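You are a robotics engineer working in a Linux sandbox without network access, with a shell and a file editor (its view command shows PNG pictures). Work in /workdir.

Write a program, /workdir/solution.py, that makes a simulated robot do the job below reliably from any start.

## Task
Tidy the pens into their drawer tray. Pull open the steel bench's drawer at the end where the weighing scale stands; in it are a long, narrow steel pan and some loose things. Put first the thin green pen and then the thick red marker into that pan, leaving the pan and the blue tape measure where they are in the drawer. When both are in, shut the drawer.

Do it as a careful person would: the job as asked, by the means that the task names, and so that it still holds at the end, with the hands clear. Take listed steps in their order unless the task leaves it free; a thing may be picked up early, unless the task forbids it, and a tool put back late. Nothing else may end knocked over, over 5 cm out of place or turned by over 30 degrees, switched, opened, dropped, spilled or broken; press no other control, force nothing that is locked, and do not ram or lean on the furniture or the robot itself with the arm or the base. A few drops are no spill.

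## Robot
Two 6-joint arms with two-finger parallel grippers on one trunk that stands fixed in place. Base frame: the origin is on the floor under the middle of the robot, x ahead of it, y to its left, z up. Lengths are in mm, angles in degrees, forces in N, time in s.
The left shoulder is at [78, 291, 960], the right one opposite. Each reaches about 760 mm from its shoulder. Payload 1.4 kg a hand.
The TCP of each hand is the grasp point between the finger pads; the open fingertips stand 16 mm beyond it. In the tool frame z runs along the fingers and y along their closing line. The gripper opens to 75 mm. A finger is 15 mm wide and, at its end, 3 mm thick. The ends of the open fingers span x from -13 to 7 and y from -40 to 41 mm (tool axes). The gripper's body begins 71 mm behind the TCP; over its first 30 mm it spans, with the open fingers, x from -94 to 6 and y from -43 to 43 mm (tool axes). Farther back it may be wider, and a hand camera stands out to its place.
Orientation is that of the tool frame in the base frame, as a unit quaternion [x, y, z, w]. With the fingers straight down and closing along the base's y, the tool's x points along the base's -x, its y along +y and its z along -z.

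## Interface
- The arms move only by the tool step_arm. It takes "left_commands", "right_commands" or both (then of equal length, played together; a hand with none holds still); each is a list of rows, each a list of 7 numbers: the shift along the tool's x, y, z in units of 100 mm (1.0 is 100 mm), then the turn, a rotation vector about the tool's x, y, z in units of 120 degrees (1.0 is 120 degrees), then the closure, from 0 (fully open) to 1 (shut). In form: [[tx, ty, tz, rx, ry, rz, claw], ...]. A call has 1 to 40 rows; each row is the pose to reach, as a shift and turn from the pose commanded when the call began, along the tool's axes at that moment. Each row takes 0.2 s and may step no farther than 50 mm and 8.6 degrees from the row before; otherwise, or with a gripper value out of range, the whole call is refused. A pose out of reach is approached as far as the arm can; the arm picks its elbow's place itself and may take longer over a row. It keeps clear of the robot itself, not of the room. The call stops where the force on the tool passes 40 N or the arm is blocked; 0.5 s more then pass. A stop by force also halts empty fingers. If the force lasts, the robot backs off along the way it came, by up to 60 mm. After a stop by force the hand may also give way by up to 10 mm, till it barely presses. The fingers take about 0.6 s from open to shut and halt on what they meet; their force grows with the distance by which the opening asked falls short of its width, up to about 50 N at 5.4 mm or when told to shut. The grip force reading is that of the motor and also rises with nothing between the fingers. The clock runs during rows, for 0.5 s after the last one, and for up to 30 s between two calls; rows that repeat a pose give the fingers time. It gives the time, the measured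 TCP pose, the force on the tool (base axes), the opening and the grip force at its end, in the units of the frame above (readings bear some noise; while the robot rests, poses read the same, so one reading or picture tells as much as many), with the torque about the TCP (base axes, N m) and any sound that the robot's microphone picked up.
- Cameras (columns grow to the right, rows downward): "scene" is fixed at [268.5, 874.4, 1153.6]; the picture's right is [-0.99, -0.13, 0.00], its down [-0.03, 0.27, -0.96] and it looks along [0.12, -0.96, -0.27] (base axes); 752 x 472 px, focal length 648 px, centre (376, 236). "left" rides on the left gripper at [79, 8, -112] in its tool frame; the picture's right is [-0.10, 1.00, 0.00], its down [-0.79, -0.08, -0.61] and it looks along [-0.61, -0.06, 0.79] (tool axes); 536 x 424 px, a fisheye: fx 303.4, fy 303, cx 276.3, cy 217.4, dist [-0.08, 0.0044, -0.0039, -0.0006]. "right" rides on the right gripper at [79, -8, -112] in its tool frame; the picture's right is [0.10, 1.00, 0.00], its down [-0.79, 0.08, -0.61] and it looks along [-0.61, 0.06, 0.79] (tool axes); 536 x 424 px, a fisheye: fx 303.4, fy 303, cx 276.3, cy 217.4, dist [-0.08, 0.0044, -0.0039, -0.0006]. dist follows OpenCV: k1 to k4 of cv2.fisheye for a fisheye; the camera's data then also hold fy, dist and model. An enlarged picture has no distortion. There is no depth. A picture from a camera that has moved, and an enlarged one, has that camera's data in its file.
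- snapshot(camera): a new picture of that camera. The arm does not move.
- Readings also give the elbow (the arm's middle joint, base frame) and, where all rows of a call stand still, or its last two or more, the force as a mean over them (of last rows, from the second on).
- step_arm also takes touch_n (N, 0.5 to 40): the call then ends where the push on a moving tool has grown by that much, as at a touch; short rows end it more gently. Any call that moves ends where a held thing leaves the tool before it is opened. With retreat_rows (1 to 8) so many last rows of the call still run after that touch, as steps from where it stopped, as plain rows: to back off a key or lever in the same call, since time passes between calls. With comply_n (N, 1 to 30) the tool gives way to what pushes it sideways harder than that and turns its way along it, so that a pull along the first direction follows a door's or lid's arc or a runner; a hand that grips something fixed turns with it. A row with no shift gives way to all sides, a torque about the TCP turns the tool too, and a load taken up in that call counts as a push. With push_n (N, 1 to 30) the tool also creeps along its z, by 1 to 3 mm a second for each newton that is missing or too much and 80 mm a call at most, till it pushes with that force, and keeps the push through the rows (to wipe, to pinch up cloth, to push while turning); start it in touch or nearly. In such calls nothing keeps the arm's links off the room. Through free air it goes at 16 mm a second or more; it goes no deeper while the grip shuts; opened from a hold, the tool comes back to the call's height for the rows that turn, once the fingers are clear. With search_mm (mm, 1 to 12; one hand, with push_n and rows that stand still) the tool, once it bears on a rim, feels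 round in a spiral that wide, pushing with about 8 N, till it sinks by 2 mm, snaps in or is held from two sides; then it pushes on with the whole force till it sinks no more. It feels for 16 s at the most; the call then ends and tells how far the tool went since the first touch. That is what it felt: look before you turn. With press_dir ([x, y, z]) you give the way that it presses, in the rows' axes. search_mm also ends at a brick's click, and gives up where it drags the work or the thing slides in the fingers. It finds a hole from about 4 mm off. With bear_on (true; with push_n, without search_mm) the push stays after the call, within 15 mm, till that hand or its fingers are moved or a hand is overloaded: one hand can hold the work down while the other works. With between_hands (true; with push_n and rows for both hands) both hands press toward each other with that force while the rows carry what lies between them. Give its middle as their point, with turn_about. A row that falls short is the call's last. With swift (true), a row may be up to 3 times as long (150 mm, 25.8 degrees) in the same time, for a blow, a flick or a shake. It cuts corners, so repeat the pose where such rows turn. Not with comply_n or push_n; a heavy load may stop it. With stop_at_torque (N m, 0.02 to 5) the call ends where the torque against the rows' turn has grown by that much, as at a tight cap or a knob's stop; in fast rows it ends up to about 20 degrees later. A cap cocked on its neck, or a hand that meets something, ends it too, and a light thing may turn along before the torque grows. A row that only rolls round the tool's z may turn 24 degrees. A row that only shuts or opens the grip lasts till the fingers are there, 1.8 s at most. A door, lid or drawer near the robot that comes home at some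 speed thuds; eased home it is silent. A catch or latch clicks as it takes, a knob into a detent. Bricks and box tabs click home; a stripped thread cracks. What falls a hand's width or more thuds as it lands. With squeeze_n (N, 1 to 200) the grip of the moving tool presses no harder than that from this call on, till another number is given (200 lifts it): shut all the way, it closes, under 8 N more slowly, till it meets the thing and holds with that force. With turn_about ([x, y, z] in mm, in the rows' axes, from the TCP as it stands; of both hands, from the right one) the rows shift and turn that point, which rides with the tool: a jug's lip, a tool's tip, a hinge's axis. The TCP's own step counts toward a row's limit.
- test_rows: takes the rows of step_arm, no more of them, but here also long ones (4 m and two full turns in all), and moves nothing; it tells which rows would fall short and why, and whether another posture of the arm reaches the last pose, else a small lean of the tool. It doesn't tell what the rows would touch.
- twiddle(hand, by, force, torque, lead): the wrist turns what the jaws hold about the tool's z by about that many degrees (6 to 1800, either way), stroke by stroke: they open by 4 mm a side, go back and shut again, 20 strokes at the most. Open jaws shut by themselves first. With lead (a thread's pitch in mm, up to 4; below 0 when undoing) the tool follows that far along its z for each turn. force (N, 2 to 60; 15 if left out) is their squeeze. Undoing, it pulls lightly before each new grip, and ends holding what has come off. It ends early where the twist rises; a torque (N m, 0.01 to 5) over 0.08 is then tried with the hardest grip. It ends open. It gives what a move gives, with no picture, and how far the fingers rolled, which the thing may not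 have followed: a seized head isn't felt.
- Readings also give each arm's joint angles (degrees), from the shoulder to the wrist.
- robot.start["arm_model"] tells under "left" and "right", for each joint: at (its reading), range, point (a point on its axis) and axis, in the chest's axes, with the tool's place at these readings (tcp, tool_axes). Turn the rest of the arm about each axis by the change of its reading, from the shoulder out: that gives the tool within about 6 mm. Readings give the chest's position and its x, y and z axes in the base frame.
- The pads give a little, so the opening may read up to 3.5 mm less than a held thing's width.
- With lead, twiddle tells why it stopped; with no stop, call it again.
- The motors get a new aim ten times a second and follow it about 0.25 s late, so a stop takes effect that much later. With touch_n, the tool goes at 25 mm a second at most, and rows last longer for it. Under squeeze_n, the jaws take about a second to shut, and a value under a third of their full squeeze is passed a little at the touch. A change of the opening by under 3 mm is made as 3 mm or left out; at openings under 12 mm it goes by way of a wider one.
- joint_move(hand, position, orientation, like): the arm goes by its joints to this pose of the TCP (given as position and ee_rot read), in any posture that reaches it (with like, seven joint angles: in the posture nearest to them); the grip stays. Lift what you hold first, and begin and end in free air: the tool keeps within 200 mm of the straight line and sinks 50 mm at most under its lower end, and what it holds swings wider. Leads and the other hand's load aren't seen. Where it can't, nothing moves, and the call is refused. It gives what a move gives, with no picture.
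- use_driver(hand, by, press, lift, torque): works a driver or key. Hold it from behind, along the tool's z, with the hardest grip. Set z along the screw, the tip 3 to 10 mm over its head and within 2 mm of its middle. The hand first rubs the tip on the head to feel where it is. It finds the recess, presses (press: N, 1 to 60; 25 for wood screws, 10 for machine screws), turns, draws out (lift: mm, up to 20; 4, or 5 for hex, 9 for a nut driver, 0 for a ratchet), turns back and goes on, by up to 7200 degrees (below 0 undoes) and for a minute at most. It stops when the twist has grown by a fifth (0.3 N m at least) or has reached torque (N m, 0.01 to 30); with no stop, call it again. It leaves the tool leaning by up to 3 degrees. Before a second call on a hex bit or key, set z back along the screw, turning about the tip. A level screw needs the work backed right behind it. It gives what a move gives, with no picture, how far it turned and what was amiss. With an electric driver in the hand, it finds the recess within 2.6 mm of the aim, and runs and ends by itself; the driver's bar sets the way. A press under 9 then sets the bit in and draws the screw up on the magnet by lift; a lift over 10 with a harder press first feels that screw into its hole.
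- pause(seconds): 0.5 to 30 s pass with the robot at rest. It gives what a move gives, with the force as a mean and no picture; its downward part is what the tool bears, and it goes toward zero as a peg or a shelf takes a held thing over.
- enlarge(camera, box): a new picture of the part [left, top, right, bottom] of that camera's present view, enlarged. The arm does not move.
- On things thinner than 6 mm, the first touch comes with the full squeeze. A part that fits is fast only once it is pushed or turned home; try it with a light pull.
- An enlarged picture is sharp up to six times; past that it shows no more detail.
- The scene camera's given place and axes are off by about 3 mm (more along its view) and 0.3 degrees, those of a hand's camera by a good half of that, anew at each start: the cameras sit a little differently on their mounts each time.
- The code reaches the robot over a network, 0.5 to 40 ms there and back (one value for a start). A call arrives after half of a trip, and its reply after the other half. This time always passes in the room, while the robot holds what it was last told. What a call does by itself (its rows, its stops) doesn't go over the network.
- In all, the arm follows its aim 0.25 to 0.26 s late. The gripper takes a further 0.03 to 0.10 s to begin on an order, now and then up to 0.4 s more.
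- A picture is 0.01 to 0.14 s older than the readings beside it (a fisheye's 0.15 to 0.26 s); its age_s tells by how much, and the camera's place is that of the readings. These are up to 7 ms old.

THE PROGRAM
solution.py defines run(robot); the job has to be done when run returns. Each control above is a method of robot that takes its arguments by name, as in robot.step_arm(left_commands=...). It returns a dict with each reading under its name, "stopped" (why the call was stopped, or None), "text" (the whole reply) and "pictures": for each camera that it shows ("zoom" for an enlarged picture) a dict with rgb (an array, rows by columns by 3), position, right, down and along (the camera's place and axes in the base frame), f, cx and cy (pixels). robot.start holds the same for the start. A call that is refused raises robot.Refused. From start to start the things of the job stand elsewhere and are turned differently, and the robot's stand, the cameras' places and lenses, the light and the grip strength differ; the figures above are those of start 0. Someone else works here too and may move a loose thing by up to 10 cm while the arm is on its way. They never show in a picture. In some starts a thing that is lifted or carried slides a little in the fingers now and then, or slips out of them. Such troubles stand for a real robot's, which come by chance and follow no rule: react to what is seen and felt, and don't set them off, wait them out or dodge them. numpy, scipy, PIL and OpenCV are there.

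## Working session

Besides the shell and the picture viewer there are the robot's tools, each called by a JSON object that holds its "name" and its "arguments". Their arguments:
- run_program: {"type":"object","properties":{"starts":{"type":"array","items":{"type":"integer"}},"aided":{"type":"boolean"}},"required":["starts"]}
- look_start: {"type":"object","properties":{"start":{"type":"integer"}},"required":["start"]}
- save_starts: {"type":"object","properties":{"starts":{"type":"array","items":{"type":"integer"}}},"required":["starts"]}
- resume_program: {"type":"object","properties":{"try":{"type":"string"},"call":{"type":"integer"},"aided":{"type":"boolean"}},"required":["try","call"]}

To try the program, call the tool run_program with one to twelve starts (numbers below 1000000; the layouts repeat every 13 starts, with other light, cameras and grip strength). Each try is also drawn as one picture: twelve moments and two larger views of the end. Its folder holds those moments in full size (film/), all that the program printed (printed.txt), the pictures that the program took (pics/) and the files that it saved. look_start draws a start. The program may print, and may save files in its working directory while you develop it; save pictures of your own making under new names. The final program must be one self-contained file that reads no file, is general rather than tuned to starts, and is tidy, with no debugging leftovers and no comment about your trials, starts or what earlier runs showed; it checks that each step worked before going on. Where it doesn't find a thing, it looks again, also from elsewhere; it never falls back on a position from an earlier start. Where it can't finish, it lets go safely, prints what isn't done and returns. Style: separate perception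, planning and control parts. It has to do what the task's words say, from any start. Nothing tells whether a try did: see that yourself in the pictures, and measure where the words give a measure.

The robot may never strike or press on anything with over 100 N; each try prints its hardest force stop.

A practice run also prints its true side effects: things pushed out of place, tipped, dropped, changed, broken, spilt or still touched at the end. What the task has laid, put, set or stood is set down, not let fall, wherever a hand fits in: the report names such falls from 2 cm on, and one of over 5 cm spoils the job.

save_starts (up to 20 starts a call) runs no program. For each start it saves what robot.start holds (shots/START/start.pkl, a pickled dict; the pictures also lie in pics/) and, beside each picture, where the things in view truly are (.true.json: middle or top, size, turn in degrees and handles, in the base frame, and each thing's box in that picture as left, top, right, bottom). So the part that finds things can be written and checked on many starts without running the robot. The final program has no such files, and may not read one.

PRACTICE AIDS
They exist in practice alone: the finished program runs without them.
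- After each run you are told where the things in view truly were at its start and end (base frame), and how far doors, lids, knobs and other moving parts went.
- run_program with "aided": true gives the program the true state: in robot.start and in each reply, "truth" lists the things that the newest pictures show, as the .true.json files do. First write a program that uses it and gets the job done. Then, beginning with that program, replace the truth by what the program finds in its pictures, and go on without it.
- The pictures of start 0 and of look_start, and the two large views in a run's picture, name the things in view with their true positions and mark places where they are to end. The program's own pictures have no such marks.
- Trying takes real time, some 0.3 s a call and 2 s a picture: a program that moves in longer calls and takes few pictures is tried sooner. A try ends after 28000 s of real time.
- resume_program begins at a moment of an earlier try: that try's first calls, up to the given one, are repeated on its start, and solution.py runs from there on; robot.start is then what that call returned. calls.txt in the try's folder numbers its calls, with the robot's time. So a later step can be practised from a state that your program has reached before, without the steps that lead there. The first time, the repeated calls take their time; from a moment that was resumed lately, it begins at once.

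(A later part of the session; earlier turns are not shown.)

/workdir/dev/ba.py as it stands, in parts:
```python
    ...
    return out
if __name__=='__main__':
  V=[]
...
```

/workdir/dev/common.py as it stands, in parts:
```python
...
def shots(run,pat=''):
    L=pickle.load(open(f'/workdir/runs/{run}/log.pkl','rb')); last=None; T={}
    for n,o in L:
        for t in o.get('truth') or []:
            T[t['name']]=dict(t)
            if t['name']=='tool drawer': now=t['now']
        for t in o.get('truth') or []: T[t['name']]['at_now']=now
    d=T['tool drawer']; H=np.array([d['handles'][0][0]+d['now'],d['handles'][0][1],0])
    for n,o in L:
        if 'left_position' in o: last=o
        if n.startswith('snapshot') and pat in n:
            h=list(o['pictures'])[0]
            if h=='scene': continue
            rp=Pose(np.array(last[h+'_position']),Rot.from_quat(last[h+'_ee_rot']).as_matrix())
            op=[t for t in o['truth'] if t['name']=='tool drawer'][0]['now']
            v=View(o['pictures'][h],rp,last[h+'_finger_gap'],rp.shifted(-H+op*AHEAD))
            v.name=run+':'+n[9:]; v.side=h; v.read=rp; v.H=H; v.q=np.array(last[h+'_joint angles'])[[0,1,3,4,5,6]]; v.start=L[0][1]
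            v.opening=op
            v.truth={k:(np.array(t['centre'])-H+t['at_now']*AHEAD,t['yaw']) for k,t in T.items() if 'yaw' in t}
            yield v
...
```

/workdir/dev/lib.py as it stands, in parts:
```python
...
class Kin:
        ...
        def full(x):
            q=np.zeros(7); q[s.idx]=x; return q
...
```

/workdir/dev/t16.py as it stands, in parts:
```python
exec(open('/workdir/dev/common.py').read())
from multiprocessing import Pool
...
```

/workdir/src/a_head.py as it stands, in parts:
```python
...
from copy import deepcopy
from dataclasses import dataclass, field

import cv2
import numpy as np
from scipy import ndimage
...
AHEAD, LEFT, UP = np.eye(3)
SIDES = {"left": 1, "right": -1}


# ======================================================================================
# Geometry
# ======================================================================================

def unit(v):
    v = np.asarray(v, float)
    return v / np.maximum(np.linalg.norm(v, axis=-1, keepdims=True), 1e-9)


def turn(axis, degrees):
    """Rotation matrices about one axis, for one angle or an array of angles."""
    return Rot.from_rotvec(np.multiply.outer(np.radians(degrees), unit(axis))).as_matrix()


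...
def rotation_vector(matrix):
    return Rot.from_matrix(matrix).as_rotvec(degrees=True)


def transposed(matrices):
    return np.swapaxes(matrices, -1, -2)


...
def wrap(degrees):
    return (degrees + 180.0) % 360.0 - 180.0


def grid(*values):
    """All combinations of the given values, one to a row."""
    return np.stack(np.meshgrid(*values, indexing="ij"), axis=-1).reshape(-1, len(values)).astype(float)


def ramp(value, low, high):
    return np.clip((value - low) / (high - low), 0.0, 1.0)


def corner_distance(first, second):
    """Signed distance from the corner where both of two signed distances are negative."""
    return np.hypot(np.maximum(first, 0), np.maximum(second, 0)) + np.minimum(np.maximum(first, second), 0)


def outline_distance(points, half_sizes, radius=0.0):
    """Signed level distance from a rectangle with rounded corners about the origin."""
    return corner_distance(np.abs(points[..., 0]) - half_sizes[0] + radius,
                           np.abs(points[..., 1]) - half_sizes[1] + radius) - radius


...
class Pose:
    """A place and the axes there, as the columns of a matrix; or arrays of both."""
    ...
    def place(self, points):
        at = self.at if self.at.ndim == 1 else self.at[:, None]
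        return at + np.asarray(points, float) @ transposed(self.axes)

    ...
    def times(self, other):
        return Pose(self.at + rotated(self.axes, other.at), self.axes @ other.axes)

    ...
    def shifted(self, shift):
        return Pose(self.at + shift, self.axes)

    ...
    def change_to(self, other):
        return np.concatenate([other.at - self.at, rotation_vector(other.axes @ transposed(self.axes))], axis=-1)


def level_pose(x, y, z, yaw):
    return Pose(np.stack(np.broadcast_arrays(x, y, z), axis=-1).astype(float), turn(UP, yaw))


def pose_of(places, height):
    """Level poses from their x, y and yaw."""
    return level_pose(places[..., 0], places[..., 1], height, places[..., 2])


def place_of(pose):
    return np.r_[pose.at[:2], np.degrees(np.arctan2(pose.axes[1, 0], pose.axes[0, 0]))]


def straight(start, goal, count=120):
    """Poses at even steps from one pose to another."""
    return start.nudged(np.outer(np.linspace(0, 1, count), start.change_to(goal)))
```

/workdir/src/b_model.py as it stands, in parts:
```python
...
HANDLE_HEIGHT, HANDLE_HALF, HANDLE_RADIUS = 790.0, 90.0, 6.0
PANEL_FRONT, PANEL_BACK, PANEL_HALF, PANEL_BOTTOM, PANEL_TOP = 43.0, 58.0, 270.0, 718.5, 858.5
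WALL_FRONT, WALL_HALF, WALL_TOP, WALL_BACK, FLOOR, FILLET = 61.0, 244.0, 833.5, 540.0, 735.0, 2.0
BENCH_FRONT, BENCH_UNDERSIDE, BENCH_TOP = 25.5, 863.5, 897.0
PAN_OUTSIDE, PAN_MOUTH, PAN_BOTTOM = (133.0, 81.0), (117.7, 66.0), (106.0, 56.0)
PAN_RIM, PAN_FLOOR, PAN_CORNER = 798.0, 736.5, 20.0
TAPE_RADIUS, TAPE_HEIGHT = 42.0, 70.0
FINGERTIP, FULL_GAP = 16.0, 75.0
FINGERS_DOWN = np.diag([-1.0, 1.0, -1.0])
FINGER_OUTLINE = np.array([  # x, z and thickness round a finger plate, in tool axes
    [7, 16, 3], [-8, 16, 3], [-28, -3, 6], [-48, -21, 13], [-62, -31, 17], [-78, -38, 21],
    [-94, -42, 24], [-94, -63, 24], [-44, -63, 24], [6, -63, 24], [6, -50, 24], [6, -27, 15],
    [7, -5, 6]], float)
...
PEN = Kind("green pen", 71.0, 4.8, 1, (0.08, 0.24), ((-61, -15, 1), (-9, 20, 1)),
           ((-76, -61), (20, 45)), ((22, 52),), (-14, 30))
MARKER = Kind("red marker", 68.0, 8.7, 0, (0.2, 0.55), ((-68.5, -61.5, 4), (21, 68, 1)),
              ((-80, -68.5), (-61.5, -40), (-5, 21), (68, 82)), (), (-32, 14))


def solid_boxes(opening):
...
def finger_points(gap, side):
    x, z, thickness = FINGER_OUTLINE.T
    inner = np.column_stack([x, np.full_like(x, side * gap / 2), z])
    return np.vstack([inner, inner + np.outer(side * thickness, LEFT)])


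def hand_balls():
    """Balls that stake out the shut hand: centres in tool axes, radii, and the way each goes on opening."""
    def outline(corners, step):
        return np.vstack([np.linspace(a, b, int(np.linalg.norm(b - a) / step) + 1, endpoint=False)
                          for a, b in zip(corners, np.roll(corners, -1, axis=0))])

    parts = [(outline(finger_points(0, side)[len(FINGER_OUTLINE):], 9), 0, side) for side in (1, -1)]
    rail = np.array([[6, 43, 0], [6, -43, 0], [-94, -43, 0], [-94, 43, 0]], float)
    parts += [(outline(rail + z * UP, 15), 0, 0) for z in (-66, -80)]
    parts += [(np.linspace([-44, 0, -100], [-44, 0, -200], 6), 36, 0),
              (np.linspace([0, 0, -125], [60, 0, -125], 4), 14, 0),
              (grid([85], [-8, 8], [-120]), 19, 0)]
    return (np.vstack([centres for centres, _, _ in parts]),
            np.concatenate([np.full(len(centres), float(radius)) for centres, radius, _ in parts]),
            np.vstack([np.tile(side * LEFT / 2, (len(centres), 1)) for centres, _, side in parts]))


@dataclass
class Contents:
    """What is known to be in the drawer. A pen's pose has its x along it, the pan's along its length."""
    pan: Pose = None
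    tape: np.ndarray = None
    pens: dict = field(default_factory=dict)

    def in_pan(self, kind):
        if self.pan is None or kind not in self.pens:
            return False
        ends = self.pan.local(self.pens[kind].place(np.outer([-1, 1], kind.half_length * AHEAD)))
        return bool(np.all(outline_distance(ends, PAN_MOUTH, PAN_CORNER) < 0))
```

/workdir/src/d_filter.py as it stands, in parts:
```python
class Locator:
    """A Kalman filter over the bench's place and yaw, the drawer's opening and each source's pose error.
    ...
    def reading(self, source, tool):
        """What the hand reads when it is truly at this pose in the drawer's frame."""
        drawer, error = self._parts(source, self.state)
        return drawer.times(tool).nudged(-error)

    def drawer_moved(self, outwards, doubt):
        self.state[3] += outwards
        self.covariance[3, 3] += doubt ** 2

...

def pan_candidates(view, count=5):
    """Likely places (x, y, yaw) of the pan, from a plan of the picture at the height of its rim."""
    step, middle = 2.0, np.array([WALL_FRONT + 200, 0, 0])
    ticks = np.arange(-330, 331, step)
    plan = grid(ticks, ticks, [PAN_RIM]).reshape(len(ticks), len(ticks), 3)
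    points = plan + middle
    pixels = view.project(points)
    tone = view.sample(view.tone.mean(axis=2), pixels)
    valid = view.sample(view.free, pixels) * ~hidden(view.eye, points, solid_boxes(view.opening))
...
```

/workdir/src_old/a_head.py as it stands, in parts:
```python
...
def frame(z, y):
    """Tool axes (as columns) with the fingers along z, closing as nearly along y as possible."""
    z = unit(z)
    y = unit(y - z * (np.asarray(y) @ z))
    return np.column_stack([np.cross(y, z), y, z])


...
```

```bash
cd /workdir && python - <<'EOF'
s=open('src/b_model.py').read()
old=s[s.index('def hand_balls'):]
new='''def hand_balls():
    """Balls that stake out the shut hand: centres in tool axes, radii, and how far each goes per mm of gap."""
    def outline(corners, step):
        return np.vstack([np.linspace(a, b, int(np.linalg.norm(b - a) / step) + 1, endpoint=False)
                          for a, b in zip(corners, np.roll(corners, -1, axis=0))])

    parts = [(outline(finger_points(0, side)[len(FINGER_OUTLINE):], 18), 0, side) for side in (1, -1)]
    rail = np.array([[6, 43, 0], [6, -43, 0], [-94, -43, 0], [-94, 43, 0]], float)
    parts += [(outline(rail + z * UP, 30), 0, 0) for z in (-66, -82)]
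    parts += [(np.linspace([-44, 0, -100], [-44, 0, -190], 4), 37, 0),
              (np.linspace([10, 0, -125], [55, 0, -125], 3), 14, 0),
              (np.array([[85, 0, -120]]), 25, 0)]
    return (np.vstack([centres for centres, _, _ in parts]),
            np.concatenate([np.full(len(centres), float(radius)) for centres, radius, _ in parts]),
            np.vstack([np.tile(side * LEFT / 2, (len(centres), 1)) for centres, _, side in parts]))


@dataclass
class Contents:
    """What is known to be in the drawer. A pen's pose has its x along it, the pan's along its length."""
    pan: Pose = None
    tape: np.ndarray = None
    pens: dict = field(default_factory=dict)

    def lies_in_pan(self, pen):
        return bool(outline_distance(self.pan.local(pen.at), PAN_MOUTH, PAN_CORNER) < 0)


'''
s=s.replace(old,new)
s=s.replace('''              ((-80, -68.5), (-61.5, -40), (-5, 21), (68, 82)), (), (-32, 14))
''','''              ((-80, -68.5), (-61.5, -40), (-5, 21), (68, 82)), (), (-32, 14))
PENS = (PEN, MARKER)
''')
s=s.replace('''FINGERS_DOWN = np.diag([-1.0, 1.0, -1.0])
''','''FINGERS_DOWN = np.diag([-1.0, 1.0, -1.0])
CAMERA_IN_TOOL = np.array([79.0, 0.0, -112.0])
''')
open('src/b_model.py','w').write(s)
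s=open('src/a_head.py').read()
s=s.replace('from dataclasses import dataclass, field\n','from dataclasses import dataclass, field\nfrom functools import lru_cache\nfrom itertools import product\n')
s=s.replace('''SIDES = {"left": 1, "right": -1}
''','''SIDES = {"left": 1, "right": -1}


class Setback(Exception):
    """A step did not work; it may be tried again."""
''')
s=s.replace('def straight(start, goal, count=120):','def straight(start, goal, count=200):')
open('src/a_head.py','w').write(s)
s=open('src/d_filter.py').read()
s=s.replace('def pan_candidates(view, count=5):','@lru_cache(maxsize=8)\ndef pan_candidates(view, count=5):')
open('src/d_filter.py','w').write(s.rstrip('\n')+'\n\n\n')
EOF
cat > src/e_plan.py <<'EOF'
# ======================================================================================
# Planning
# ======================================================================================

HOVER, LOW_HOVER = 95.0, 28.0      # how high the hand waits over a grip or a release
RELEASE_PLAY = 11.0                # how much wider than a pen the fingers open to let it go


class Kinematics:
    """Closed-form kinematics of one arm: a yaw joint, three pitch joints, wrist yaw and roll."""

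    JOINTS = [0, 1, 3, 4, 5, 6]

    def __init__(self, start, side):
        model, chest = start["arm_model"][side], np.array(start["chest position"])
        self.at, self.limits, points, axes = (np.array(model[key])[self.JOINTS]
                                              for key in ("at", "range", "point", "axis"))
        self.base, self.axes = points[0] + chest, unit(axes)
        self.tool = Rot.from_matrix(np.array(model["tool_axes"]).T).as_matrix()
        wrist = points[5] + self.axes[5] * ((points[4] - points[5]) @ self.axes[5])
        self.wrist_in_tool = (wrist - model["tcp"]) @ self.tool
        self.outward = np.cross(self.axes[1], UP)
        chain = np.vstack([points[1:4], wrist]) - points[0]
        planar = np.column_stack([chain @ self.outward, chain[:, 2]])
        links = np.diff(planar, axis=0)
        self.shoulder, self.lengths = planar[0], np.linalg.norm(links, axis=1)
        self.pitches = np.degrees(np.arctan2(links[:, 0], links[:, 1]))

    def orientations(self, joints):
        axes = np.eye(3)
        for axis, change in zip(self.axes, (joints - self.at).T):
            axes = axes @ turn(axis, change)
        return axes @ self.tool

    def _wrist(self, poses):
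        wrist = poses.at + poses.axes @ self.wrist_in_tool - self.base
        return wrist, unit(wrist * [1, 1, 0])

    def wrist_motors(self, poses):
        """The middles of the two wrist motors, in tool axes."""
        pitch_axis = np.cross(UP, self._wrist(poses)[1])
        yaw_axis = unit(np.cross(poses.axes[:, :, 2], pitch_axis))
        offsets = np.stack([65 * yaw_axis, self.lengths[2] * np.cross(yaw_axis, pitch_axis)], axis=1)
        return self.wrist_in_tool + offsets @ poses.axes

    def inverse(self, poses):
        """Joint angles for an array of poses, and the degrees left to the nearest limit."""
        wrist, outward = self._wrist(poses)
        yaw = np.degrees(np.arctan2(np.cross(self.outward, outward)[:, 2], outward @ self.outward))
        hand = np.arctan2(np.sum(poses.axes[:, :, 2] * outward, axis=1), poses.axes[:, 2, 2]) % (2 * np.pi)
        upper, fore, last = self.lengths
        ahead = np.hypot(wrist[:, 0], wrist[:, 1]) - last * np.sin(hand) - self.shoulder[0]
        above = wrist[:, 2] - last * np.cos(hand) - self.shoulder[1]
        span = np.hypot(ahead, above)
        bend = np.arccos(np.clip((span ** 2 - upper ** 2 - fore ** 2) / (2 * upper * fore), -1, 1))
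        first = np.arctan2(ahead, above) - np.arctan2(fore * np.sin(bend), upper + fore * np.cos(bend))
        pitch = np.degrees(np.column_stack([first, first + bend, hand])) - self.pitches
        rest = transposed(turn(UP, yaw) @ turn(self.axes[1], pitch[:, 2])) @ poses.axes @ self.tool.T
        yaw_axis, roll_axis = self.axes[4:]
        across = np.cross(yaw_axis, roll_axis)
        swing = np.degrees(np.arctan2(rest @ roll_axis @ across, rest @ roll_axis @ roll_axis))
        rolled = transposed(turn(yaw_axis, swing)) @ rest @ yaw_axis
        roll = np.degrees(np.arctan2(-rolled @ across, rolled @ yaw_axis))
        joints = self.at + np.column_stack([yaw * self.axes[0][2], np.diff(pitch, prepend=0.0), swing, roll])
        middle = self.limits.mean(axis=1)
        joints = middle + wrap(joints - middle)
        spare = np.minimum(joints - self.limits[:, 0], self.limits[:, 1] - joints).min(axis=1)
        return joints, np.minimum(spare, (upper + fore - span) / 2)


def facing_drawer(pitch):
    """Tool axes that point at the drawer's front, this far below level, with one finger over the other."""
    return turn(LEFT, pitch) @ np.column_stack([-LEFT, -UP, AHEAD])


def handle_pose(pitch, back=0.0):
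    """The hand round the handle's bar, or so far back from there."""
    axes = facing_drawer(pitch)
    return Pose(np.array([0, -40, HANDLE_HEIGHT]) + (3 - back) * axes[:, 2], axes)


def pushing_poses(advance, handle_x):
    """Fingertips so far beyond the drawer's front; the nearer the robot, the steeper the hand must stand."""
    axes = facing_drawer(np.interp(handle_x + advance, [290, 560], [62, 38]))
    tips = np.array([PANEL_FRONT - 2, -40, HANDLE_HEIGHT + 27]) + np.multiply.outer(advance, AHEAD)
    return Pose(tips - FINGERTIP * axes[..., 2], axes)


def resting_pose(side):
    """Where an idle hand waits, in the base frame."""
    return Pose(np.array([250.0, 430.0 * SIDES[side], 990.0]), turn(UP, 30 * SIDES[side]) @ FINGERS_DOWN)


def front_viewpoints():
    """Poses of the right hand, in the base frame, whose camera faces the bench from well away."""
    for y, z, pitch in ((-70, 950, 40), (-200, 900, 50), (40, 920, 45)):
        axes = turn(LEFT, -pitch) @ FINGERS_DOWN
        yield Pose(np.array([320, y, z]) - axes @ CAMERA_IN_TOOL, axes)


@dataclass
class Visit:
    """The hand down at a pen: its pose relative to the pen, the fingers' gap and the way up per mm of rise."""
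    side: str
    kind: Kind
    pen: Pose
    hand: Pose
    gap: np.ndarray
    way_up: np.ndarray

    def tool(self, rise=0.0):
        return self.pen.times(self.hand).shifted(rise * self.way_up)

    def held(self):
        """Points along the gripped pen, in tool axes."""
        return self.hand.inverse().place(np.outer(np.linspace(-1, 1, 7), self.kind.half_length * AHEAD))


def penalty(margin, scale):
    return np.where(margin > 0, np.exp(-np.abs(margin) / scale), 1 - 2 * margin / scale)


def cheapest(cost, ranges, samples=400, rounds=7):
    """Minimises a cost over a box of parameters by the cross-entropy method; gives the cost and these."""
    rng, (low, high) = np.random.default_rng(0), np.array(ranges, float).T
    trials = rng.uniform(low, high, (2 * samples, len(low)))
    for _ in range(rounds):
        values = cost(trials)
        elite = trials[np.argsort(values)[:samples // 10]]
        trials = np.clip(rng.normal(elite.mean(axis=0), 1.15 * elite.std(axis=0), (samples, len(low))), low, high)
        trials[:5] = elite[:5]
    return values.min(), elite[0]


class Planner:
    """Chooses grips, places in the pan, viewpoints and routes that the arms reach with room to spare."""

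    BALLS, RADII, SPREAD = hand_balls()
    MOTOR_RADIUS = 42.0
    LAY_RANGES = [(-35, 35), (-42, 42), (-35, 35), (-45, 45), (-8, 8), (0, 1)]

    def __init__(self, arms, locator, contents):
        self.arms, self.locator, self.contents = arms, locator, contents

    def _distance(self, points, ignored):
        """Signed distance from the furniture and the contents, but for the floor and the ignored pen."""
        x, y, z = np.moveaxis(points, -1, 0)
        to_bench = self.locator.opening + BENCH_FRONT - x
        distances = [corner_distance(np.maximum(np.minimum(x - WALL_FRONT, WALL_HALF - np.abs(y)), -10 - x),
                                     z - WALL_TOP),
                     corner_distance(np.abs(x - PANEL_FRONT) - (PANEL_BACK - PANEL_FRONT), z - PANEL_TOP),
                     corner_distance(to_bench, np.maximum(z - BENCH_TOP, BENCH_UNDERSIDE - z)),
                     to_bench + 70]
        if self.contents.pan is not None:
            local = self.contents.pan.local(points)
            slope = (PAN_MOUTH[1] - PAN_BOTTOM[1] + 1) * ramp(PAN_RIM - z, 0, PAN_RIM - PAN_FLOOR)
            wall = np.maximum(outline_distance(local, PAN_OUTSIDE, PAN_CORNER),
                              -outline_distance(local, PAN_MOUTH, PAN_CORNER) - slope)
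            distances.append(corner_distance(wall, z - PAN_RIM))
        if self.contents.tape is not None:
            distances.append(corner_distance(np.hypot(x - self.contents.tape[0], y - self.contents.tape[1])
                                             - TAPE_RADIUS, z - FLOOR - TAPE_HEIGHT))
        for kind, pen in self.contents.pens.items():
            if kind is not ignored:
                along, across, up = np.moveaxis(pen.local(points), -1, 0)
                beyond = np.maximum(np.abs(along) - kind.half_length, 0)
                distances.append(np.sqrt(beyond ** 2 + across ** 2 + up ** 2) - kind.radius + 3)
        return np.minimum.reduce(distances)

    def _margins(self, side, tools, gap, kind=None, held=None):
        """For each pose: the room round the hand and a held pen, and the joints' spare travel."""
        readings, count = self.locator.reading(side, tools), len(tools.at)
        parts = [(self.BALLS + np.multiply.outer(gap, self.SPREAD), self.RADII),
                 (self.arms[side].wrist_motors(readings), np.full(2, self.MOTOR_RADIUS))]
        if held is not None:
            parts.append((held, np.full(held.shape[-2], kind.radius)))
        centres = np.concatenate([np.broadcast_to(part, (count, len(radii), 3)) for part, radii in parts], axis=1)
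        room = self._distance(tools.place(centres), kind) - np.concatenate([radii for _, radii in parts])
        return room.min(axis=1), self.arms[side].inverse(readings)[1]

    def _visit_cost(self, visit, lowest_held):
        margins = [self._margins(visit.side, visit.tool(rise), visit.gap, visit.kind,
                                 visit.held() if rise >= lowest_held else None) for rise in (0, 30, 60, HOVER)]
        room, spare = np.min(margins, axis=0)
        return 8 * penalty(room, 5.5) + 8 * penalty(spare, 4.0)

    @staticmethod
    def _way_up(tool_axes, slant):
        return UP + slant[..., None] * (tool_axes[..., 2] / tool_axes[..., 2:, 2] - UP)

    @staticmethod
    def _grip_ranges(kind):
        steepest = np.degrees(np.arcsin((kind.radius - 2.3) / (kind.radius + 3)))
        return [kind.grip_range, (-25, 36), (-steepest, steepest), (6, 30), (0, 1)]

    def _grip(self, side, kind, flip, numbers):
        """The hand on a pen, fingertips on the floor: so far along, leaning along it and rolled about it."""
        along, lean, roll, play, slant = numbers.T
        axes = turn(UP, flip) @ turn(AHEAD, roll) @ turn(LEFT, lean) @ FINGERS_DOWN
        tips = grid([-8, 7], [-kind.radius - 3, kind.radius + 3], [FINGERTIP])
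        depth = ((axes[..., 2, :] @ tips.T).min(axis=-1) + kind.radius) / axes[..., 2, 2]
        hand = Pose(np.multiply.outer(along, AHEAD) - depth[..., None] * axes[..., 2], axes)
        pen = self.contents.pens[kind]
        return Visit(side, kind, pen, hand, 2 * kind.radius + play, self._way_up(pen.axes @ axes, slant))

    def _grip_cost(self, grip, numbers):
        along, lean, roll, play, _ = numbers.T
        steepest = self._grip_ranges(grip.kind)[2][1]
        return (self._visit_cost(grip, 60) + 8 * penalty(play / 2, 3.5) + (play / 45) ** 2
                + (along / 45) ** 2 + (lean / 45) ** 2 + 2 * (roll / steepest) ** 4 + (roll / 40) ** 2)

    def _lay(self, grip, flip, numbers):
        """The gripped pen in the pan, so that it or the opened fingers just touch the bottom."""
        along, across, yaw, roll, tilt, slant = numbers.T
        pen = self.contents.pan.times(level_pose(along, across, 0, yaw + flip))
        pen = Pose(pen.at, pen.axes @ turn(LEFT, tilt) @ turn(AHEAD, roll))
        tool, gap = pen.times(grip.hand), 2 * grip.kind.radius + RELEASE_PLAY
        lowest = np.minimum(tool.place(self.BALLS + gap * self.SPREAD)[..., 2].min(axis=-1),
                            tool.place(grip.held())[..., 2].min(axis=-1) - grip.kind.radius)
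        return Visit(grip.side, grip.kind, pen.shifted(np.multiply.outer(PAN_FLOOR - lowest, UP)), grip.hand,
                     gap, self._way_up(tool.axes, slant))

    def _lay_cost(self, lay, numbers):
        along, across, yaw, _, tilt, _ = numbers.T
        drop = lay.pen.at[:, 2] - PAN_FLOOR - lay.kind.radius
        lane = 0 if lay.kind is PENS[-1] else ((np.abs(across) - 22) / 25) ** 2 + (yaw / 20) ** 2
        return self._visit_cost(lay, 0) + (drop / 9) ** 2 + (tilt / 12) ** 2 + (along / 50) ** 2 + lane

    def grip(self, kind):
        """The grip, by either hand, that best allows both taking the pen and laying it in the pan."""
        ranges, options = self._grip_ranges(kind), []
        for side, flip, lay_flip in product(SIDES, (0, 180), (0, 180)):
            def cost(numbers):
                first, second = np.split(numbers, [len(ranges)], axis=1)
                grips = self._grip(side, kind, flip, first)
                return self._grip_cost(grips, first) + self._lay_cost(self._lay(grips, lay_flip, second), second)

            value, numbers = cheapest(cost, ranges + self.LAY_RANGES)
            options.append((value, self._grip(side, kind, flip, numbers[:len(ranges)])))
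        return self._checked(options, f"take the {kind.name}")

    def lay(self, grip):
        """The best way to lay the gripped pen in the pan."""
        options = []
        for flip in (0, 180):
            value, numbers = cheapest(lambda trials: self._lay_cost(self._lay(grip, flip, trials), trials),
                                      self.LAY_RANGES)
            options.append((value, self._lay(grip, flip, numbers)))
        return self._checked(options, f"lay the {grip.kind.name} in the pan")

    @staticmethod
    def _checked(options, purpose):
        value, visit = min(options, key=lambda option: option[0])
        if value > 40:
            raise Setback(f"there is no room to {purpose}")
        return visit

    def viewpoint(self, side, index):
        """One of four poses, as high as the arm goes, whose camera looks into this side of the open drawer."""
        x, y, yaw = ((72, 130, 0), (98, 195, -35), (168, 210, -80), (138, 20, 70))[index]
        axes = turn(UP, yaw * SIDES[side]) @ FINGERS_DOWN
        eyes = grid([x], [y * SIDES[side]], np.arange(1095, 1010, -5))
        tools = Pose(eyes - axes @ CAMERA_IN_TOOL, np.tile(axes, (len(eyes), 1, 1)))
        return tools[np.argmax(np.minimum(self._margins(side, tools, 0.0)[1], 5))]

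    def route(self, side, start, goal, gap, grip=None):
        """Poses from start to goal: the wrist turns as its joints allow, and the line bows round obstacles."""
        arm, line = self.arms[side], straight(start, goal)
        joints = arm.inverse(self.locator.reading(side, line[[0, -1]]))[0]
        axes = self.locator.tool(side, Pose(line.at, arm.orientations(np.linspace(*joints, len(line.at))))).axes
        axes[[0, -1]] = start.axes, goal.axes
        swell = np.sin(np.linspace(0, np.pi, len(line.at))) ** 0.7
        load = (grip.kind, grip.held()) if grip else ()

        def bowed(bow):
            return Pose(line.at + np.outer(swell, bow), axes)

        def cost(bow):
            room, spare = self._margins(side, bowed(bow)[5::9], gap, *load)
            return np.mean(10 * penalty(room, 8.0) + 10 * penalty(spare, 2.0)) + np.linalg.norm(bow) / 150

        return bowed(min(grid([-50, 0, 50], [-50, 0, 50], [-40, 0, 20, 45, 80, 130]), key=cost))


EOF
cat > dev/t17.py <<'EOF'
exec(open('/workdir/dev/common.py').read())
from multiprocessing import Pool
st=pickle.load(open('/workdir/shots/0/start.pkl','rb'))
arms={s:Kinematics(st,s) for s in SIDES}
LAY={0:((626,0),(164,-100,-90),(213,129,65),(119,113,-65)),1:((626,-50),(212,-61,-72),(274,221,-14),(98,171,-86)),2:((676,-50),(281,-82,-84),(178,166,139),(75,45,-86)),
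3:((626,-50),(238,-116,-29),(221,77,157),(132,188,169)),4:((676,-50),(164,-107,-90),(250,194,-160),(111,133,97)),5:((626,-100),(145,-80,-90),(273,127,-20),(116,154,106)),
6:((626,-50),(219,-129,2),(245,133,-52),(94,103,-71)),7:((676,-100),(203,-155,179),(257,161,-10),(104,148,-75)),8:((626,-50),(164,-104,-90),(228,161,70),(116,164,101)),
9:((626,-50),(239,-131,-167),(256,155,83),(98,138,111)),10:((676,-100),(164,-102,-90),(261,104,164),(127,175,-120)),11:((676,-50),(240,-94,-68),(256,172,-133),(166,152,83)),12:((626,-50),(210,-103,117),(261,159,54),(139,139,67))}
def describe(P,v,low):
    ms=[P._margins(v.side,v.tool(r)[None],v.gap,v.kind,v.held() if r>=low else None) for r in (0,30,60,HOVER)]
    t=v.tool(); 
    return '%s tilt %2.0f gap %.0f room %s spare %s way %s'%(v.side[0],np.degrees(np.arccos(-t.axes[2,2])),v.gap,np.array([m[0][0] for m in ms]).round(),np.array([m[1][0] for m in ms]).round(),v.way_up[:2])
def job(k):
    H,pan,pen,mk=LAY[k]; loc=Locator(H); loc.drawer_moved(352,0)
    C=Contents(pose_of(np.array(pan,float),0),np.array([400,-95,770.]),{PEN:pose_of(np.array(pen,float),740.3),MARKER:pose_of(np.array(mk,float),744.2)})
    P=Planner(arms,loc,C); out=[]
    for kind in PENS:
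        t0=time.time()
        try:
            g=P.grip(kind); l=P.lay(g)
        except Setback as e: out.append('%d %s'%(k,e)); continue
        r=P.route(g.side,g.tool(HOVER),l.tool(HOVER),2*kind.radius,g); room,spare=P._margins(g.side,r,2*kind.radius,kind,g.held())
        loc_=C.pan.inverse().times(l.pen)
        out.append('%2d %s s %3.0f %s | %s at %s drop %.0f | route room %.0f spare %.0f top %.0f turn %.0f t%.1f'%(k,kind.name[-3:],g.hand.inverse().at[0],describe(P,g,60),describe(P,l,0),place_of(loc_).round(),l.pen.at[2]-PAN_FLOOR-kind.radius,room.min(),spare.min(),r.at[:,2].max(),np.linalg.norm(r[0].change_to(r[-1])[3:]),time.time()-t0))
        C.pens[kind]=pose_of(place_of(l.pen),PAN_FLOOR+kind.radius)
    return '\n'.join(out)
if __name__=='__main__':
    rng=np.random.default_rng(0); a=arms['left']
    for s in SIDES:
        rp=Pose(np.array([st[s+'_position']]),Rot.from_quat([st[s+'_ee_rot']]).as_matrix()); q,sp=arms[s].inverse(rp); print(q,st[s+'_joint angles'],sp,rotation_vector(arms[s].orientations(q)@transposed(rp.axes)),rp.place(arms[s].wrist_motors(rp)))
        print('rest',arms[s].inverse(resting_pose(s)[None]))
    print([arms['right'].inverse(p[None]) for p in front_viewpoints()],[p.at for p in front_viewpoints()], len(Planner.RADII))
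    with Pool(2) as p:
        for o in p.imap(job,LAY): print(o,flush=True)
EOF
python dev/t17.py
```

```text
[[27.1  8.3 92.7 78.1 89.9 26.9]] [27.1, 8.2, 0.0, 92.8, 78.1, 89.9, 26.9] [9.9] [[-0. -0.  0.]] [[[ 394.9  128.6 1160.2]
  [ 336.1  158.7 1233.3]]]
rest (array([[-33.6,   0.4, 102. ,  77.6,  90. ,  -3.6]]), array([10.4]))
[[30.7 15.2 85.1 80.6 90.  30.4]] [30.8, 15.2, 0.0, 85.0, 80.6, 90.1, 30.5] [7.4] [[-0.  0. -0.]] [[[ 408.   -92.9 1155.3]
  [ 353.1 -125.5 1230.3]]]
rest (array([[-33.7,   0.5, 101.9,  77.7,  90. ,  -3.7]]), array([10.3]))
[(array([[ 35.7,  20.2, 101.1,  24.5, 112.1,  28.9]]), array([63.5])), (array([[ 18.5,   6.8, 131.8,  -7. , 104.1,  12.2]]), array([43.2])), (array([[ 47.7,  35.9,  83.4,  26.9, 121.6,  37.9]]), array([46.1]))] [array([452.5, -70. , 915. ]), array([ 456.6, -200. ,  888.5]), array([455.1,  40. , 896.7])] 82
 0 pen s   1 l tilt 15 gap 35 room [24. 29. 25. 42.] spare [31. 31. 31. 30.] way [-0. -0.] | l tilt 22 gap 21 room [24. 25. 24. 41.] spare [22. 24. 26. 27.] way [-0.2  0.2] at [-6. 18. -1.] drop 3 | route room 33 spare 23 top 852 turn 157 t4.4
 0 ker s  12 l tilt 16 gap 45 room [12. 25. 17. 25.] spare [48. 43. 37. 31.] way [0.  0.1] | l tilt 17 gap 28 room [12. 15. 15. 36.] spare [17. 18. 18. 17.] way [-0.1  0.2] at [-17. -11.  -6.] drop 5 | route room 25 spare 17 top 857 turn 36 t4.3
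 1 pen s  22 l tilt 24 gap 28 room [ 6. 13. 10. 16.] spare [13. 13. 13. 11.] way [-0.2 -0.2] | l tilt 31 gap 21 room [15. 17. 17. 37.] spare [13. 15. 16. 15.] way [-0.2  0.1] at [-17.  23.  -9.] drop 5 | route room 16 spare 11 top 856 turn 67 t4.5
 1 ker s  -8 r tilt 25 gap 33 room [ 7. 12. 10. 19.] spare [15. 15. 14. 11.] way [ 0.1 -0.2] | r tilt 21 gap 28 room [16. 26. 32. 51.] spare [33. 31. 25. 19.] way [ 0. -0.] at [ -4. -17.  -2.] drop 2 | route room 19 spare 11 top 854 turn 14 t4.5
 2 pen s -14 r tilt 19 gap 35 room [14. 15. 17. 29.] spare [6. 8. 9. 8.] way [-0.1 -0.2] | r tilt 22 gap 21 room [20. 33. 41. 56.] spare [19. 19. 19. 19.] way [-0.2  0. ] at [ 4. 23.  1.] drop 2 | route room 37 spare 8 top 870 turn 140 t4.4
 2 ker s -13 r tilt 28 gap 23 room [-0. -0. -0.  2.] spare [22. 20. 16.  9.] way [0. 0.] | r tilt 22 gap 28 room [11. 21. 32. 46.] spare [19. 21. 22. 22.] way [-0.2 -0.3] at [-7. -5.  3.] drop 4 | route room 2 spare 9 top 857 turn 35 t4.6
 3 pen s   2 r tilt 16 gap 33 room [28. 27. 40. 59.] spare [15. 17. 17. 16.] way [-0.2 -0. ] | r tilt 16 gap 21 room [25. 30. 29. 43.] spare [44. 45. 46. 44.] way [-0.2 -0. ] at [  -2.   17. -180.] drop 1 | route room 33 spare 16 top 850 turn 6 t4.8
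 3 ker s  16 r tilt 31 gap 42 room [ 0. 25.  1.  5.] spare [ 7.  9. 10.  9.] way [ 0.1 -0.4] | r tilt 15 gap 28 room [12. 23. 29. 45.] spare [26. 25. 22. 19.] way [-0.  -0.1] at [-16.  -5. 180.] drop 7 | route room 5 spare 9 top 877 turn 25 t4.9
 4 pen s -26 l tilt 26 gap 28 room [15. 14. 20. 30.] spare [24. 24. 22. 19.] way [-0.1 -0.1] | l tilt 32 gap 21 room [21. 22. 21. 41.] spare [17. 19. 21. 21.] way [-0.1  0.2] at [-10.  20. 177.] drop 3 | route room 30 spare 17 top 853 turn 114 t4.5
 4 ker s  -5 r tilt 23 gap 33 room [ 8. 14.  8. 33.] spare [12. 13. 13. 11.] way [ 0.1 -0.4] | r tilt 20 gap 28 room [15. 26. 31. 48.] spare [15. 15. 15. 14.] way [0. 0.] at [ 12. -15.   8.] drop 3 | route room 33 spare 9 top 896 turn 179 t4.5
 5 pen s -13 l tilt 22 gap 40 room [45. 48. 50. 61.] spare [21. 23. 24. 24.] way [-0.2  0.1] | l tilt 28 gap 21 room [19. 20. 21. 43.] spare [18. 20. 21. 21.] way [-0.1  0.2] at [-14.  22.  -3.] drop 3 | route room 34 spare 21 top 852 turn 76 t4.6
 5 ker s -18 r tilt 22 gap 33 room [15. 23. 17. 34.] spare [23. 22. 19. 14.] way [ 0.1 -0.2] | r tilt 20 gap 28 room [17. 26. 32. 51.] spare [37. 37. 34. 27.] way [ 0.1 -0.1] at [ -15.  -20. -173.] drop 3 | route room 33 spare 14 top 854 turn 9 t4.5
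 6 pen s  -4 r tilt 21 gap 38 room [39. 53. 72. 85.] spare [ 8. 12. 14. 16.] way [-0.1 -0.4] | r tilt 15 gap 21 room [25. 31. 40. 52.] spare [41. 40. 39. 33.] way [-0.1  0.1] at [  4. -18. 179.] drop 0 | route room 30 spare 16 top 851 turn 127 t4.7
 6 ker s  14 r tilt 14 gap 38 room [10. 17. 13. 20.] spare [ 9. 10. 10. 11.] way [ 0.2 -0.1] | r tilt 16 gap 28 room [15. 21. 26. 46.] spare [26. 25. 22. 18.] way [ 0.  -0.1] at [-18.  21. -10.] drop 6 | route room 20 spare 11 top 858 turn 69 t4.8
 7 pen s  -8 r tilt 31 gap 37 room [25. 22. 23. 44.] spare [ 7.  9. 10. 11.] way [-0.2 -0.1] | r tilt 25 gap 21 room [10. 13. 24. 44.] spare [41. 40. 38. 34.] way [-0.1  0.1] at [-23.  19. 168.] drop 5 | route room 36 spare 11 top 857 turn 32 t4.5
 7 ker s  14 r tilt  9 gap 37 room [12. 16. 24. 29.] spare [ 8.  9.  9. 10.] way [ 0.1 -0.1] | r tilt 20 gap 28 room [14. 19. 23. 43.] spare [20. 18. 16. 12.] way [-0.  -0.3] at [ 18. -23. 171.] drop 7 | route room 28 spare 10 top 857 turn 71 t4.8
 8 pen s -13 l tilt 19 gap 35 room [14. 27. 24. 31.] spare [21. 20. 19. 18.] way [-0.1 -0.2] | l tilt 26 gap 21 room [21. 22. 23. 44.] spare [18. 20. 21. 21.] way [-0.2  0.2] at [-11.  20.  -3.] drop 3 | route room 31 spare 10 top 852 turn 164 t4.8
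 8 ker s -22 r tilt 21 gap 31 room [12. 19. 22. 32.] spare [18. 18. 18. 15.] way [ 0.1 -0.3] | r tilt 20 gap 28 room [15. 22. 27. 49.] spare [13. 13. 13. 13.] way [0. 0.] at [ 11. -17.  10.] drop 3 | route room 17 spare 9 top 871 turn 180 t4.9
 9 pen s -10 r tilt 29 gap 38 room [32. 42. 29. 38.] spare [10. 13. 16. 17.] way [-0.2 -0.3] | r tilt 22 gap 21 room [18. 23. 33. 54.] spare [65. 64. 61. 54.] way [-0.1 -0. ] at [  -2.   21. -178.] drop 4 | route room 33 spare 17 top 856 turn 69 t5.2
 9 ker s  20 r tilt  7 gap 31 room [12. 17. 12. 17.] spare [7. 7. 7. 8.] way [ 0.1 -0. ] | r tilt 10 gap 28 room [16. 19. 21. 41.] spare [22. 21. 20. 16.] way [-0.1 -0.2] at [ 17. -17. -12.] drop 9 | route room 17 spare 8 top 860 turn 73 t4.8
10 pen s -18 r tilt 26 gap 39 room [25. 23. 28. 51.] spare [11. 13. 13. 13.] way [-0.2 -0. ] | r tilt 20 gap 21 room [21. 28. 32. 49.] spare [17. 17. 17. 17.] way [0. 0.] at [  -3.   19. -172.] drop 2 | route room 43 spare 13 top 871 turn 67 t5.2
10 ker s  12 r tilt 31 gap 41 room [ 6. 10. 20. 28.] spare [ 9. 11. 11. 11.] way [ 0.  -0.5] | r tilt 24 gap 28 room [17. 25. 32. 50.] spare [33. 33. 29. 22.] way [ 0.  -0.1] at [-15. -19.   8.] drop 2 | route room 28 spare 11 top 855 turn 41 t5.0
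11 pen s -27 l tilt 26 gap 29 room [17. 31. 22. 26.] spare [22. 22. 21. 18.] way [-0.2 -0.1] | l tilt 39 gap 21 room [15. 17. 16. 39.] spare [11. 14. 16. 17.] way [-0.2  0.1] at [-16.  22. 174.] drop 7 | route room 26 spare 11 top 853 turn 122 t5.2
11 ker s -14 r tilt 24 gap 39 room [24. 28. 26. 32.] spare [14. 17. 19. 20.] way [-0.2 -0.2] | r tilt 17 gap 28 room [13. 24. 26. 41.] spare [23. 22. 20. 17.] way [-0.2  0.2] at [ -1. -13.  -6.] drop 1 | route room 32 spare 10 top 853 turn 157 t5.1
12 pen s -13 l tilt 23 gap 33 room [14. 30. 36. 43.] spare [29. 29. 27. 24.] way [-0.2 -0.2] | l tilt 32 gap 21 room [17. 19. 21. 41.] spare [16. 17. 17. 16.] way [-0.1  0.1] at [ 15. -22. 173.] drop 5 | route room 33 spare 14 top 853 turn 125 t5.0
12 ker s  -1 r tilt 22 gap 40 room [20. 25. 39. 45.] spare [17. 19. 19. 19.] way [ 0.  -0.4] | r tilt 19 gap 28 room [18. 27. 32. 49.] spare [26. 26. 26. 21.] way [-0.  0.] at [  5.  17. 173.] drop 1 | route room 33 spare 17 top 871 turn 137 t4.9
```

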